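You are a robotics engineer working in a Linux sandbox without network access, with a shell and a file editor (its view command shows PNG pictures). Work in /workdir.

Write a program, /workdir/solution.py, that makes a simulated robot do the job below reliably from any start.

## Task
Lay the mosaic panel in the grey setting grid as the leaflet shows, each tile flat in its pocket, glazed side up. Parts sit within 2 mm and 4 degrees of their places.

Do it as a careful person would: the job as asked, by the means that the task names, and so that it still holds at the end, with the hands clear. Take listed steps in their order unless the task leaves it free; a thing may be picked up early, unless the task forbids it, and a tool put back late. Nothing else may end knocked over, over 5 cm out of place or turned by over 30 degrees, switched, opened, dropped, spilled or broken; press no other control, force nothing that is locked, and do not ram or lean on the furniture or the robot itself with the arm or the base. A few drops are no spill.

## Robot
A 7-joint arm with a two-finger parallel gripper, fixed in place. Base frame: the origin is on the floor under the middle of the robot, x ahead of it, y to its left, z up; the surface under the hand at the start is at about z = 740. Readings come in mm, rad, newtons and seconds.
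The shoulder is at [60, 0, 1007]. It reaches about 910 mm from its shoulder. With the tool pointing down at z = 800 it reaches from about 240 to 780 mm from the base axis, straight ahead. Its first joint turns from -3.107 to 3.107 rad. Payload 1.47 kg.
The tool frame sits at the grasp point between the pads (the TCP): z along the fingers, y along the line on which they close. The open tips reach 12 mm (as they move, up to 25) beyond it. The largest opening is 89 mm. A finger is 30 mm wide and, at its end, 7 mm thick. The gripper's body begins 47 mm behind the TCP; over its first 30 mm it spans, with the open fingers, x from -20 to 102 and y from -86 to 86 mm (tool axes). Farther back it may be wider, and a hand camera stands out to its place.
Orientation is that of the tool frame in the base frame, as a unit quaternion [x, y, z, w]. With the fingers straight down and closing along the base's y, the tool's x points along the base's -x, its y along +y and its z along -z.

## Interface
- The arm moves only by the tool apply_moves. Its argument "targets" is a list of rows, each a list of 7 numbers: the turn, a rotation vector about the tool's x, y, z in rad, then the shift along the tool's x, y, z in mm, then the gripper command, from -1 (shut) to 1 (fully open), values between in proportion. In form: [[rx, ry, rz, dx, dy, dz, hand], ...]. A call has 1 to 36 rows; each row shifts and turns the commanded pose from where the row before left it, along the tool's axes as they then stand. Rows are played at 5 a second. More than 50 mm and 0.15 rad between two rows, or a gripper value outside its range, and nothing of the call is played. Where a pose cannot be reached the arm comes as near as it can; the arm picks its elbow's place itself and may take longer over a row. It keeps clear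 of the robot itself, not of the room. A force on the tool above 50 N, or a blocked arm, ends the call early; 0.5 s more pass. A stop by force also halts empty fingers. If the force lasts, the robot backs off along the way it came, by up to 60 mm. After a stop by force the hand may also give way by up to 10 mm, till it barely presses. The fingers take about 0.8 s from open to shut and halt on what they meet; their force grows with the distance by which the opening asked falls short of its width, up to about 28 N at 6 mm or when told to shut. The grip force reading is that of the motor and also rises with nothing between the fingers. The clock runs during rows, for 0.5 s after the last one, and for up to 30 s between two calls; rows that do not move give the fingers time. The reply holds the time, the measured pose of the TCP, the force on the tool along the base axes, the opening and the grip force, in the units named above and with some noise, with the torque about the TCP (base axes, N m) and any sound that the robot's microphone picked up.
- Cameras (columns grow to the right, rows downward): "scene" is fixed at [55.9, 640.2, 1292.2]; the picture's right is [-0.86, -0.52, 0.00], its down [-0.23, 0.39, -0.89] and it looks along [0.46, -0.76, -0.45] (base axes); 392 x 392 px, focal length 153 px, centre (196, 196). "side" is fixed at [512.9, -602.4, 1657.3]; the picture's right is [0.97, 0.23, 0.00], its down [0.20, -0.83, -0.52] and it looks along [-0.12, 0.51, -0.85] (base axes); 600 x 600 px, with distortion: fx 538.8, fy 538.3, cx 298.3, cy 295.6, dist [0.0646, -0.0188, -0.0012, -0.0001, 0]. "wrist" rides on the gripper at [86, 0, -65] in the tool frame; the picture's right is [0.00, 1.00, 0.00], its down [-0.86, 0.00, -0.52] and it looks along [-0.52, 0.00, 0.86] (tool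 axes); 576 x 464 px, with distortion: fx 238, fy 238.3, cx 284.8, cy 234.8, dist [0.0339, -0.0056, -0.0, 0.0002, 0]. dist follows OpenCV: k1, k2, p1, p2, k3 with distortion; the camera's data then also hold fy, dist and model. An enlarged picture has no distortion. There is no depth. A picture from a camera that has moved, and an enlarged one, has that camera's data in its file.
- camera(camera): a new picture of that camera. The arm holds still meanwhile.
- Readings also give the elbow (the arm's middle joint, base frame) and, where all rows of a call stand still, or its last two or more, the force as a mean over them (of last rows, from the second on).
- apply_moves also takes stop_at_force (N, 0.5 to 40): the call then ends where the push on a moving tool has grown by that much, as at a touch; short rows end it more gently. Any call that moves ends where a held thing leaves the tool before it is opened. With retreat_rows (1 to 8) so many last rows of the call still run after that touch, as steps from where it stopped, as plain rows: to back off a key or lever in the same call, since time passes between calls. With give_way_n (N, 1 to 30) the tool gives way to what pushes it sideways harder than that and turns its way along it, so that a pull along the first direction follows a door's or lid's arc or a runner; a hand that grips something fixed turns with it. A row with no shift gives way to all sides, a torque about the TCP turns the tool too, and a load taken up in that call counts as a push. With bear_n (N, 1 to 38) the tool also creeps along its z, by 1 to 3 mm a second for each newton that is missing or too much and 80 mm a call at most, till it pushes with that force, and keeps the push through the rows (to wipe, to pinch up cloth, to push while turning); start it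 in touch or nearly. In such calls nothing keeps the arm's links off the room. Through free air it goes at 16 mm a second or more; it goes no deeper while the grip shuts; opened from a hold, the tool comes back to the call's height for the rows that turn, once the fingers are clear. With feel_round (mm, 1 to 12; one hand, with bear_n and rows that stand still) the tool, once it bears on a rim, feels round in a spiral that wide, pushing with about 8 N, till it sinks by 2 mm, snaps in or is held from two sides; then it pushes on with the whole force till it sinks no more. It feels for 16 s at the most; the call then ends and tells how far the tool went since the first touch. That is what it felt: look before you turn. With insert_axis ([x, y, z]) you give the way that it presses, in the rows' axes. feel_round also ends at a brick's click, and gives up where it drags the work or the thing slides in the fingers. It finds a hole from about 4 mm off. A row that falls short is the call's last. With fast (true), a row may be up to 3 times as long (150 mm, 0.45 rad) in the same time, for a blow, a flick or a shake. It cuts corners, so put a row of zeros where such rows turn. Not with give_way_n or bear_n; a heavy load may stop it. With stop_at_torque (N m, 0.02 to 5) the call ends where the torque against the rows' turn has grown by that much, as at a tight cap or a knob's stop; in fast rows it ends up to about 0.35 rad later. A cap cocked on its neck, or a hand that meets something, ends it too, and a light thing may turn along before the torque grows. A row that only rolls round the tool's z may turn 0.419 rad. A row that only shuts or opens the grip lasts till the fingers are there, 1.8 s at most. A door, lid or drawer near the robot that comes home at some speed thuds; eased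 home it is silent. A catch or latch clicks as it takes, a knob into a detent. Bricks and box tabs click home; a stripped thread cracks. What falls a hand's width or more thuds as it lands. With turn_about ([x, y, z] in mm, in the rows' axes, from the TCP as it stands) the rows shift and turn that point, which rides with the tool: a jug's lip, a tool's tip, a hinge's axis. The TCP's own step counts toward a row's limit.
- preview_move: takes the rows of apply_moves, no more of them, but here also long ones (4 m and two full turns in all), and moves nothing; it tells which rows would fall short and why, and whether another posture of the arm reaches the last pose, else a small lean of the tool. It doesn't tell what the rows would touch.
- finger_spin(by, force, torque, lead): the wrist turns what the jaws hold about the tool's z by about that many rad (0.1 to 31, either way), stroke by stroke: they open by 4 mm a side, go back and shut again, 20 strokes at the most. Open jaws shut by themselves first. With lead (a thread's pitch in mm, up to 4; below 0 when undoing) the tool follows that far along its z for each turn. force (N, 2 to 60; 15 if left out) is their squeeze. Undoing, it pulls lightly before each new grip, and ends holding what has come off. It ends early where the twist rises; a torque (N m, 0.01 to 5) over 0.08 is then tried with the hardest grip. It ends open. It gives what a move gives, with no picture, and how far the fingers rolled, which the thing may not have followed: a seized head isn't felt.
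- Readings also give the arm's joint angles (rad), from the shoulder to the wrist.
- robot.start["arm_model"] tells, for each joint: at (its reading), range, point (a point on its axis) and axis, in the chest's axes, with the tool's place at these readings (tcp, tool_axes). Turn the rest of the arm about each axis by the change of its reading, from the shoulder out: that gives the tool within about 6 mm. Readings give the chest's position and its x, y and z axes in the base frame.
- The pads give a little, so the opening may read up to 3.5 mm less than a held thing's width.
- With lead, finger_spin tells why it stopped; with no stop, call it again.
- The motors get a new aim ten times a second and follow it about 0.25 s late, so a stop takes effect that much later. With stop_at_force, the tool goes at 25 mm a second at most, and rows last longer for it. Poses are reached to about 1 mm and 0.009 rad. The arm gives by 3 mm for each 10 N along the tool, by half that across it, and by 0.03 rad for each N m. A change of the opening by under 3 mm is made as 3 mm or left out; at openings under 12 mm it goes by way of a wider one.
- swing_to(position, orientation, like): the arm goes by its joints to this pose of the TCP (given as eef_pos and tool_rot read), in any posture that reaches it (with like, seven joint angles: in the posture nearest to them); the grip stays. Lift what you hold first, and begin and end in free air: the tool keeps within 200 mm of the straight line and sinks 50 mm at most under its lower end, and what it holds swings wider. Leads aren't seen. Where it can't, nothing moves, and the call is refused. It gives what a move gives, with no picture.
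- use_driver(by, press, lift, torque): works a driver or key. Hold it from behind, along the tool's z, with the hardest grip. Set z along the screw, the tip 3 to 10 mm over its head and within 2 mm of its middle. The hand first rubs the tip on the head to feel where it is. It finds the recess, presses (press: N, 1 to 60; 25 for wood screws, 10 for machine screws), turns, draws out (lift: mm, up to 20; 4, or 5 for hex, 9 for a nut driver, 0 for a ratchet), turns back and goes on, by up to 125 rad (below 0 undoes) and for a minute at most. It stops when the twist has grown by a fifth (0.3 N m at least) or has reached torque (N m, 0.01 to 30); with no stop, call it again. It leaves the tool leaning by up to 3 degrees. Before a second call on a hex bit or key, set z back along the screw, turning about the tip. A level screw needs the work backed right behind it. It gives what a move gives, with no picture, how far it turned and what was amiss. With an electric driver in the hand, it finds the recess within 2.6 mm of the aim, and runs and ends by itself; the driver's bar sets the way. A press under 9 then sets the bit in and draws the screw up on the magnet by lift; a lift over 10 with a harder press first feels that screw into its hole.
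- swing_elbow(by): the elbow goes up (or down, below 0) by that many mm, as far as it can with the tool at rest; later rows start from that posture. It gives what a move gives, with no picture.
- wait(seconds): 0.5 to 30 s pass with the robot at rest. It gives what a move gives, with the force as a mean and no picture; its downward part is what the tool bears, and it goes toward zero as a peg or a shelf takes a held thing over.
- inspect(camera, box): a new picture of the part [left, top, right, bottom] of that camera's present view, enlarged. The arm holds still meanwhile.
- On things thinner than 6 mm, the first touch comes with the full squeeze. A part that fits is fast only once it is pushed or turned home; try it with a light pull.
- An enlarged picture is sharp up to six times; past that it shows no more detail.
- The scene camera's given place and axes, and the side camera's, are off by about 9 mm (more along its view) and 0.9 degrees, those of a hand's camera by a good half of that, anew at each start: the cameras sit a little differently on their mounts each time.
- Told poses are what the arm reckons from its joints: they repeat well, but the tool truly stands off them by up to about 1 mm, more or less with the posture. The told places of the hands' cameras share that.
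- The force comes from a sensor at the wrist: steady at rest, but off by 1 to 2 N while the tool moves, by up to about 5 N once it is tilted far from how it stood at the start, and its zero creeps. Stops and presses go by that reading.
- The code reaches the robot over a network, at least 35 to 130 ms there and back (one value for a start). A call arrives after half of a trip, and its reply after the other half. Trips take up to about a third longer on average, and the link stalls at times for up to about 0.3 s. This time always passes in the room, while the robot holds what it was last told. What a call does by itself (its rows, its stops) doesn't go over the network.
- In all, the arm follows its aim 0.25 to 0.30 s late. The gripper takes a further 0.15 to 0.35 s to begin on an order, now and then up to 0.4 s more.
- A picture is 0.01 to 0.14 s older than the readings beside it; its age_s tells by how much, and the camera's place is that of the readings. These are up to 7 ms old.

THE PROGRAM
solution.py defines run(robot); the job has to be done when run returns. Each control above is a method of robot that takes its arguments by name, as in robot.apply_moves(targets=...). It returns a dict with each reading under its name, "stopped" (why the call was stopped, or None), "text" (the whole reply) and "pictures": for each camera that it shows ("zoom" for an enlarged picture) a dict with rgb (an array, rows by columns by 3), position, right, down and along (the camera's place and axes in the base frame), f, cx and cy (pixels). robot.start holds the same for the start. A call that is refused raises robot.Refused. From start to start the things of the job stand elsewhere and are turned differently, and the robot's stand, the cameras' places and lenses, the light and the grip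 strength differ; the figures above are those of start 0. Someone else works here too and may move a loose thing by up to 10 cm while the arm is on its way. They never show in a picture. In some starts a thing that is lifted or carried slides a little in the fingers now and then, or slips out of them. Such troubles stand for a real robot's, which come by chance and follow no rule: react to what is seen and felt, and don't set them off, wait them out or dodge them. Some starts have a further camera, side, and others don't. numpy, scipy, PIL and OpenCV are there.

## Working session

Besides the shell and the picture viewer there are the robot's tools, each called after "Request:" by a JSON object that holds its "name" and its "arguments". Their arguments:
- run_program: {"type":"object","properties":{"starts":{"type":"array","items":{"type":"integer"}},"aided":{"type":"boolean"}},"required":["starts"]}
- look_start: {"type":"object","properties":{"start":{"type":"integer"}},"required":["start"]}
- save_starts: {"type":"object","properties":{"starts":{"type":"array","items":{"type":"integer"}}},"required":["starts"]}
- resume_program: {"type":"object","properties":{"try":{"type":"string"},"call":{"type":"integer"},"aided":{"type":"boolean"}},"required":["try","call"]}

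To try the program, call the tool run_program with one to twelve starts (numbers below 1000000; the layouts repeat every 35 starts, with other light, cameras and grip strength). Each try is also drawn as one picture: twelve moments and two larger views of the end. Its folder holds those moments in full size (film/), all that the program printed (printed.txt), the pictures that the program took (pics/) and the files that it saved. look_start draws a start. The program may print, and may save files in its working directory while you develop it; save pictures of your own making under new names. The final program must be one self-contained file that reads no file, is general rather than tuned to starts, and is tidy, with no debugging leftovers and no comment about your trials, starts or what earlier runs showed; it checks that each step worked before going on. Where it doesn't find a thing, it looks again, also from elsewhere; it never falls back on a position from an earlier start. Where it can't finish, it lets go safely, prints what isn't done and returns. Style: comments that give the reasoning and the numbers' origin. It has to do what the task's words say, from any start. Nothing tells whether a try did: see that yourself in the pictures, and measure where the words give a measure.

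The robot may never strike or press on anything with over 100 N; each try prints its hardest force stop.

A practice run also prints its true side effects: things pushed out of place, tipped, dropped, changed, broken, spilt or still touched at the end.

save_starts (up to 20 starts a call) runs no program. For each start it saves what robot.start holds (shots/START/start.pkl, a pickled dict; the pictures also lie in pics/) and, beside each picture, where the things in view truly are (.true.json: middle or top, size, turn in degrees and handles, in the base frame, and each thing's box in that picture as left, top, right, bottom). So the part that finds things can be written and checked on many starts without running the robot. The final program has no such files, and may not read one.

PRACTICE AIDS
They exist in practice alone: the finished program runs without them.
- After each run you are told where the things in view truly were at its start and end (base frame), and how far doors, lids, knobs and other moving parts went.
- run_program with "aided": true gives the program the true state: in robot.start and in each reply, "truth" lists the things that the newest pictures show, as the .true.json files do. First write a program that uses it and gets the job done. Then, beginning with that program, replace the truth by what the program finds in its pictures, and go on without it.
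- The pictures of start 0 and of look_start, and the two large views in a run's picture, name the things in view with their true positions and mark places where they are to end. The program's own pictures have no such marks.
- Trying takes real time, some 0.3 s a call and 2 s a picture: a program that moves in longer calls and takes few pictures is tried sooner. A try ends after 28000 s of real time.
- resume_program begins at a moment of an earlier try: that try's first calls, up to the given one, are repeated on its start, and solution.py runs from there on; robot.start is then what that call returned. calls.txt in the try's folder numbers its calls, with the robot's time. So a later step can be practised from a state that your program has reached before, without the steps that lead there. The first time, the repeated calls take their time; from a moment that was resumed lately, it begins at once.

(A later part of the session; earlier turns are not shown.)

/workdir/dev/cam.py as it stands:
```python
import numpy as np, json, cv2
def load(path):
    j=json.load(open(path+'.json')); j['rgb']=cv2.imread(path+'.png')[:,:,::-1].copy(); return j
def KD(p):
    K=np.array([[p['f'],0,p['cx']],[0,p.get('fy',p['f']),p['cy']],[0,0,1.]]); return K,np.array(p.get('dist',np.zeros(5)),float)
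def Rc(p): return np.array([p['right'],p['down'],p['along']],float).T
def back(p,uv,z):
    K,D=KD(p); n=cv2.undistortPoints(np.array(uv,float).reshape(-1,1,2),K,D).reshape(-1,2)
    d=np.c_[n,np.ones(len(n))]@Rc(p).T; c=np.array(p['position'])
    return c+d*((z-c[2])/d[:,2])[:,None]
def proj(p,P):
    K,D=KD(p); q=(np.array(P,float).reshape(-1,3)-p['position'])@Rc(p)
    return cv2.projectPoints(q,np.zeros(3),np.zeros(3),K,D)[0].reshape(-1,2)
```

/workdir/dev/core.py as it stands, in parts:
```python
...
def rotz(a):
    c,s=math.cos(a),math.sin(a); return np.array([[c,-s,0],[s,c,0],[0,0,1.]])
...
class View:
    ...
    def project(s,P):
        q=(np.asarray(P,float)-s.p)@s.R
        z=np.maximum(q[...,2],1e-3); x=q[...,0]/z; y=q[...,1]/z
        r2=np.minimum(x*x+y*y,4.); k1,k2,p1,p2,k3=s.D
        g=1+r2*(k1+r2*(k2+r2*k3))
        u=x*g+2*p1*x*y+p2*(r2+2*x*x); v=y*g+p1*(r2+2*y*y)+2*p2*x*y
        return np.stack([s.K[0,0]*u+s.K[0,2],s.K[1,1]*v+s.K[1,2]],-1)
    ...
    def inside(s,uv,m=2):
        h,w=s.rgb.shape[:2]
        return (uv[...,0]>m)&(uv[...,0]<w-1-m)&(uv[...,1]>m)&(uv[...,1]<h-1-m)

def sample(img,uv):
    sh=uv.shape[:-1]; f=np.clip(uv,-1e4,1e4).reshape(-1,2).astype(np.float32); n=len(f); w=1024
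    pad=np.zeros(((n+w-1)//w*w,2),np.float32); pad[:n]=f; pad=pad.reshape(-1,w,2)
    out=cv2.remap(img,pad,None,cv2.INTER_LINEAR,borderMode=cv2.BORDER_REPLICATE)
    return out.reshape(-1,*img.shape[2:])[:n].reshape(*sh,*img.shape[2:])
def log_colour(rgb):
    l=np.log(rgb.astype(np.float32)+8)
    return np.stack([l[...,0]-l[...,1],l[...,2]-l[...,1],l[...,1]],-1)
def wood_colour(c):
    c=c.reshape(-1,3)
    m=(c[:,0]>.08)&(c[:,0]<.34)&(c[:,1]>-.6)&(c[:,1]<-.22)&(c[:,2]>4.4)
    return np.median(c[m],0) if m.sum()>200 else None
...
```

View /workdir/dev/a.png

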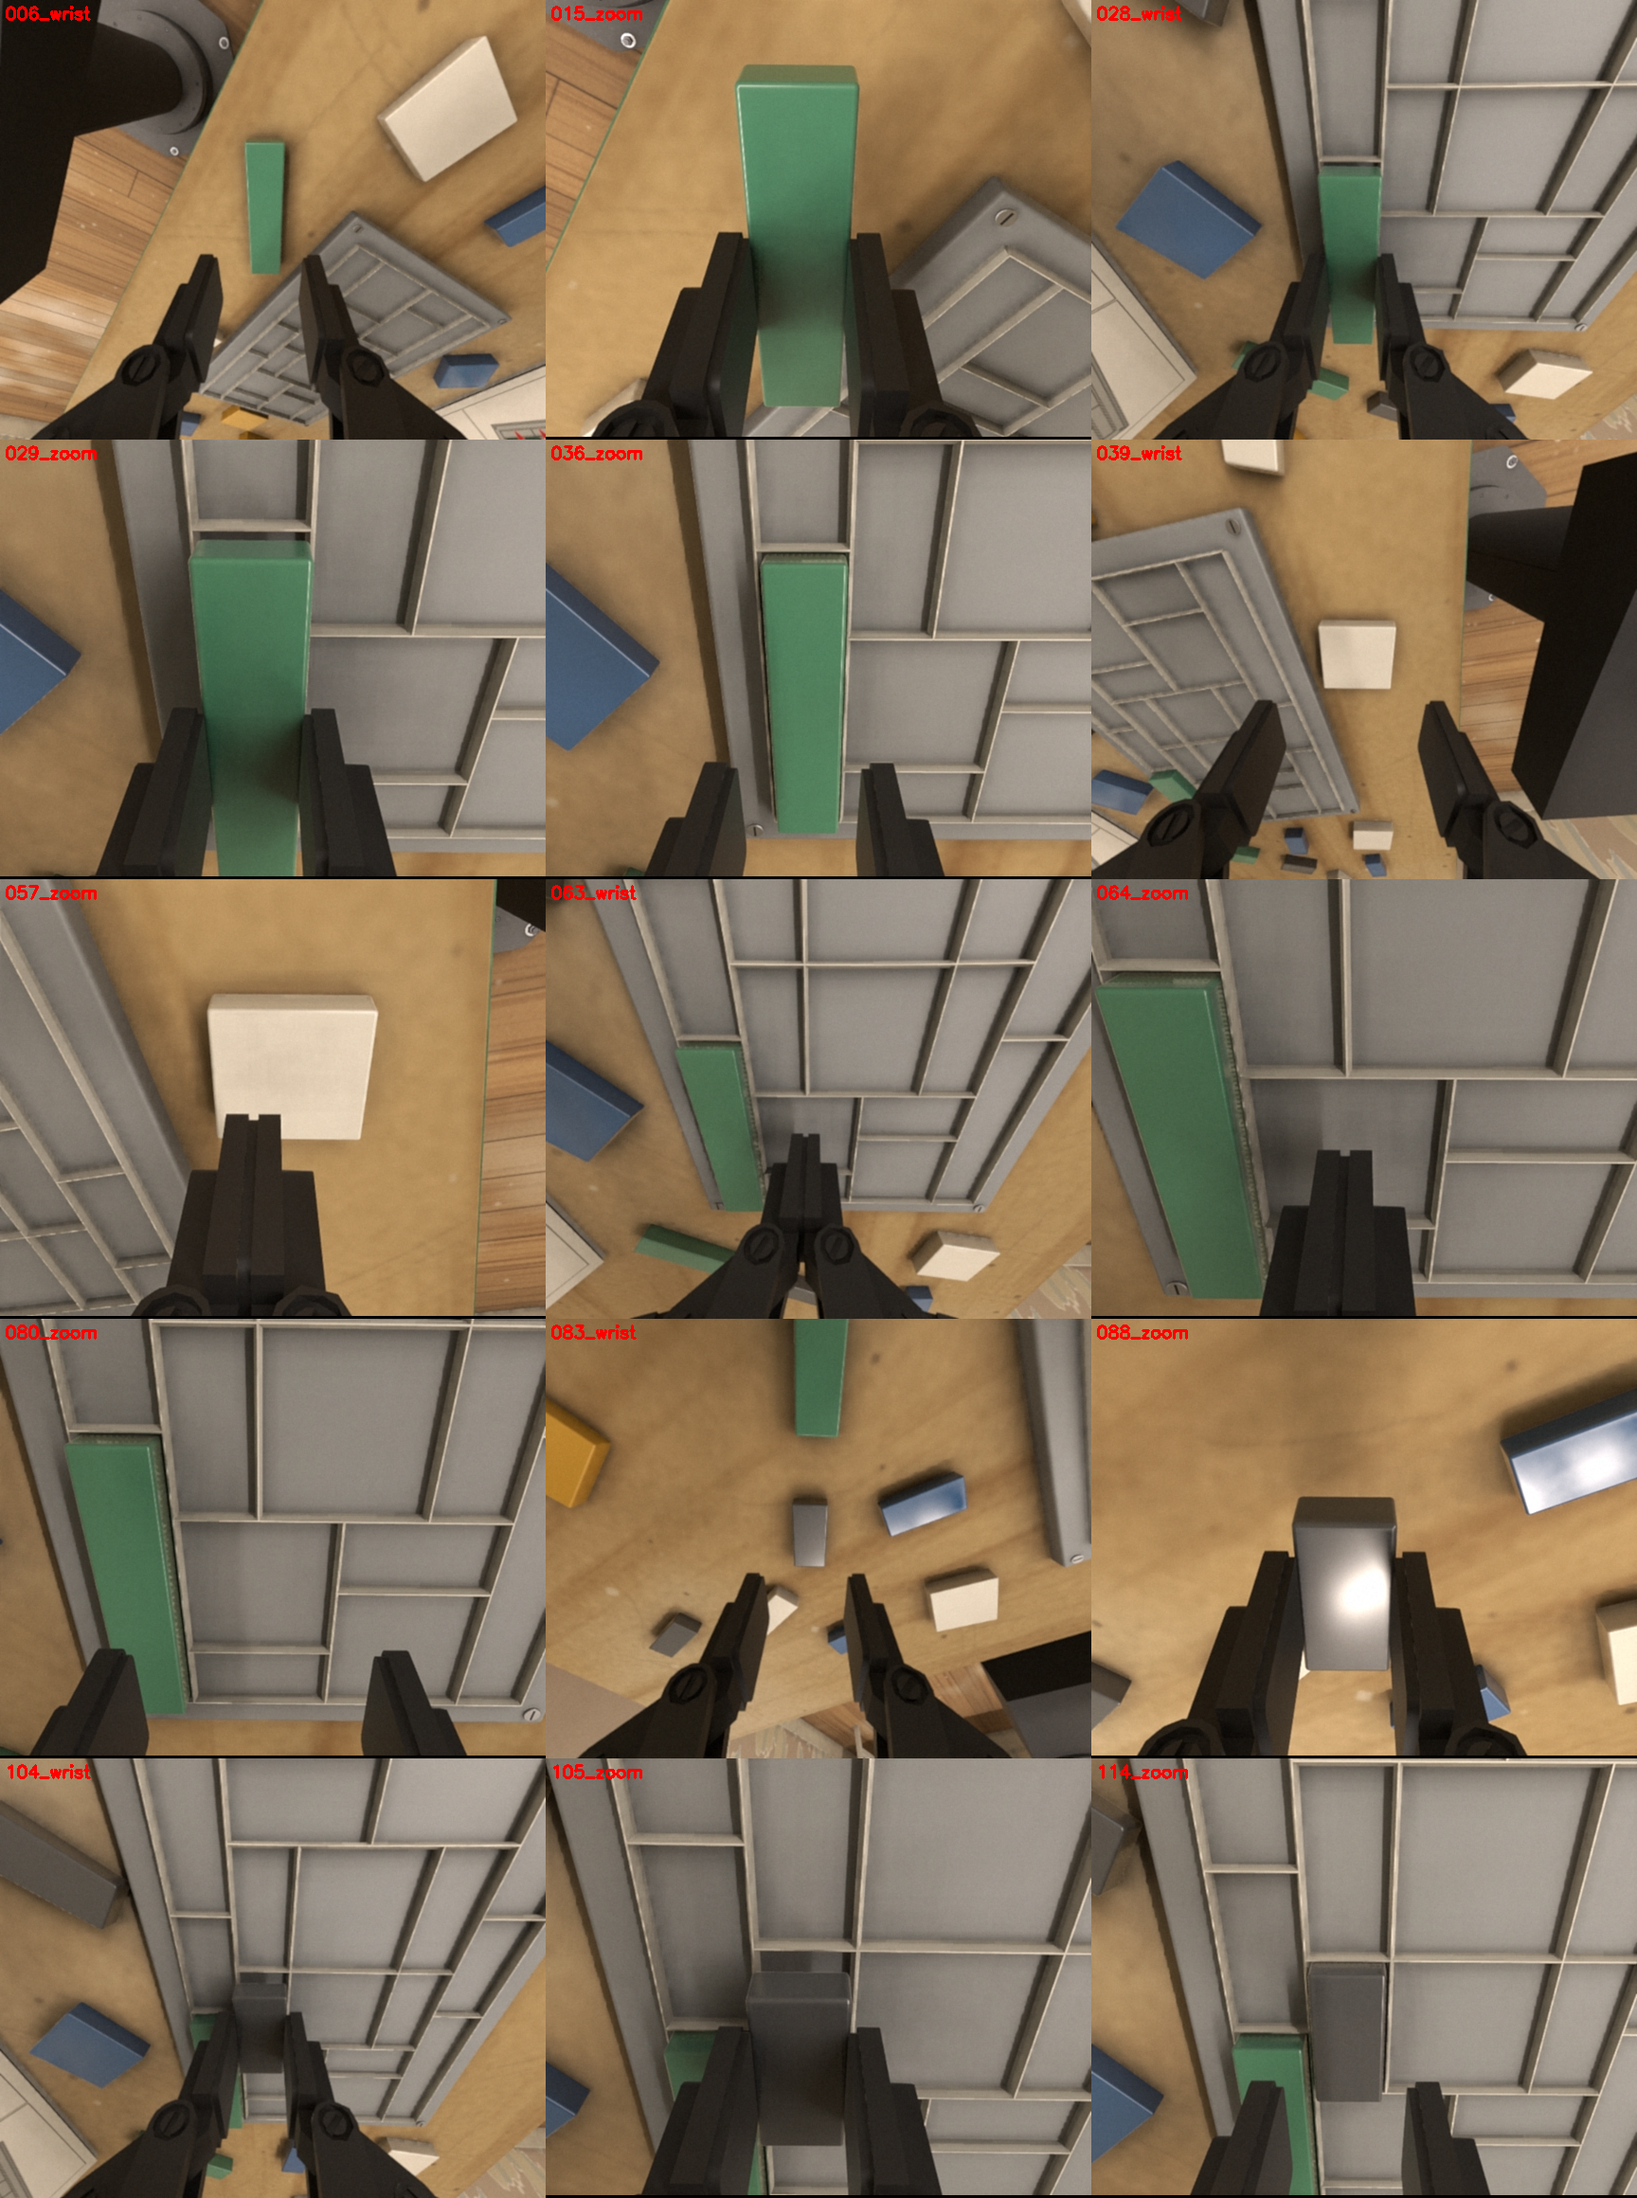

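```bash
cd /workdir; cat > dev/t1.py <<'E'
from core import *
from cam import load
from scipy.optimize import least_squares
v=View(load('runs/004_start7/pics/002_wrist'))
uv=np.array([(80,154),(366,190),(352,373),(57,376)],float)
def model(x):
    cx,cy,yaw,W,H,t,z0=x
    L=np.array([[W/2,0,0],[-W/2,0,0],[-W/2,H*np.cos(t),H*np.sin(t)],[W/2,H*np.cos(t),H*np.sin(t)]])
    return L@rotz(yaw).T+[cx,cy,z0]
r=least_squares(lambda x:np.r_[(v.project(model(x))-uv).ravel(),(x[6]-743)],[650,0,-1.57,380,280,.9,742]); print(r.x,r.fun.round(1))
import json
v=View(load('shots/3/pics/000_side'))
im=v.rgb[0:200,250:410]; cv2.imwrite('dev/a.png',cv2.resize(im[:,:,::-1],None,fx=3,fy=3,interpolation=cv2.INTER_CUBIC))
import pickle
d=pickle.load(open('shots/3/start.pkl','rb')); R=Rotation.from_quat(d['tool_rot']).as_matrix(); p=np.array(d['eef_pos'])
out=cv2.imread('dev/a.png')
for x in (-100,-50,0,50,100):
    for z in (0,-50,-100,-150,-200):
        q=(v.project(p+R@[x,0,z])-[250,0])*3
        cv2.circle(out,(int(q[0]),int(q[1])),3,(0,0,255),-1)
cv2.imwrite('dev/a.png',out)
E
python3 dev/t1.py
```

```text
[649.50240336 -36.89545728  -1.74352256 434.39042506 309.75630298
   1.05215026 743.00000001] [ 0.1  0.1  0.2 -0.1 -0.2  0.7 -0.1 -0.6  0. ]
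```

View /workdir/dev/a.png

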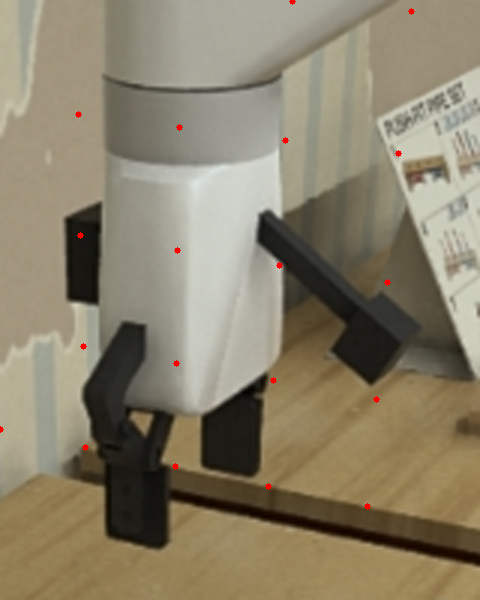

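```bash
cd /workdir; cat > dev/t2.py <<'E'
from core import *
from cam import load
import glob
np.set_printoptions(precision=2,suppress=True,linewidth=150)
for d,G in (('runs/006_start16',[565,-50.5]),('runs/006_start23',[463,-100.5])):
  for f in sorted(glob.glob(d+'/pics/0*.png'))[3:]:
    v=View(load(f[:-4])); c=log_colour(cv2.GaussianBlur(v.rgb,(0,0),1.5))
    uv=v.project(np.array([[G[0],G[1]+26,752],[G[0],G[1]-26,752],[G[0]+120,G[1]-60,740]]))
    print(f[-14:],*[sample(c,uv)[i] if v.inside(uv)[i] else '-' for i in range(3)],wood_colour(c))
E
python3 dev/t2.py
```

```text
/003_wrist.png [ 0.04 -0.06  5.  ] [ 0.05 -0.06  4.99] [ 0.15 -0.26  5.11] [ 0.22 -0.39  5.  ]
/006_wrist.png [ 0.04 -0.07  4.99] [ 0.04 -0.07  5.  ] [ 0.15 -0.26  5.14] [ 0.22 -0.39  5.06]
/008_wrist.png [ 0.03 -0.07  5.05] [ 0.03 -0.06  5.05] [ 0.15 -0.26  5.11] [ 0.22 -0.39  4.99]
/010_wrist.png [ 0.04 -0.07  5.09] [ 0.04 -0.07  5.11] [ 0.14 -0.26  5.2 ] [ 0.23 -0.38  4.98]
/014_wrist.png [ 0.04 -0.08  5.02] [ 0.04 -0.06  5.08] - [ 0.21 -0.37  5.01]
s/015_zoom.png [ 0.05 -0.06  5.06] [ 0.04 -0.07  5.1 ] - None
/018_wrist.png [ 0.04 -0.07  4.96] [ 0.04 -0.07  4.96] [ 0.16 -0.27  5.03] [ 0.21 -0.37  5.03]
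s/020_zoom.png [ 0.04 -0.07  4.96] [ 0.05 -0.07  4.96] - [ 0.22 -0.4   4.98]
/024_wrist.png [ 0.04 -0.08  4.97] [ 0.04 -0.07  4.99] [ 0.17 -0.29  5.  ] [ 0.2  -0.38  5.01]
s/025_zoom.png [ 0.04 -0.07  4.99] [ 0.04 -0.07  5.  ] - [ 0.22 -0.41  5.03]
/028_wrist.png [ 0.04 -0.07  5.06] [ 0.04 -0.06  5.08] [ 0.16 -0.29  5.03] [ 0.2  -0.33  4.98]
s/029_zoom.png - [ 0.03 -0.06  5.09] - [ 0.2  -0.33  4.8 ]
/033_wrist.png [ 0.04 -0.07  4.86] [ 0.04 -0.08  4.84] [ 0.16 -0.28  4.97] [ 0.21 -0.38  4.97]
s/034_zoom.png [ 0.05 -0.07  4.97] - - [ 0.24 -0.39  4.95]
/003_wrist.png [ 0.03 -0.01  4.9 ] [ 0.03 -0.01  4.91] [ 0.15 -0.22  4.96] [ 0.22 -0.34  4.81]
/006_wrist.png [ 0.03 -0.02  4.86] [ 0.03 -0.01  4.87] [ 0.16 -0.23  4.88] [ 0.22 -0.33  4.87]
/008_wrist.png [ 0.03 -0.01  4.92] [ 0.03 -0.    4.91] [ 0.16 -0.22  4.92] [ 0.22 -0.34  4.84]
/010_wrist.png [ 0.03 -0.01  4.85] [ 0.03 -0.01  4.86] [ 0.15 -0.22  4.91] [ 0.23 -0.34  4.69]
/014_wrist.png [ 0.03 -0.01  4.82] [ 0.04 -0.01  4.85] - [ 0.21 -0.33  4.77]
s/015_zoom.png [ 0.03 -0.01  4.93] [ 0.03 -0.01  4.95] - None
/019_wrist.png [ 0.03 -0.02  4.74] [ 0.03 -0.01  4.79] [ 0.17 -0.22  4.78] [ 0.21 -0.32  4.8 ]
s/020_zoom.png [ 0.03 -0.02  4.78] [ 0.03 -0.02  4.84] - [ 0.22 -0.34  4.8 ]
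/024_wrist.png [ 0.03 -0.02  4.74] [ 0.03 -0.01  4.84] [ 0.16 -0.22  4.84] [ 0.21 -0.33  4.8 ]
s/025_zoom.png [ 0.03 -0.01  4.74] [ 0.03 -0.01  4.83] - [ 0.23 -0.35  4.75]
/028_wrist.png [ 0.02 -0.01  4.82] [ 0.03 -0.    4.84] [ 0.16 -0.22  4.78] [ 0.2  -0.28  4.68]
s/029_zoom.png - [0.03 0.   4.89] - [ 0.18 -0.26  4.7 ]
/033_wrist.png [ 0.04 -0.02  4.67] [ 0.03 -0.01  4.74] [ 0.16 -0.22  4.77] [ 0.21 -0.33  4.8 ]
s/034_zoom.png [ 0.04 -0.02  4.71] - - [ 0.23 -0.34  4.71]
```

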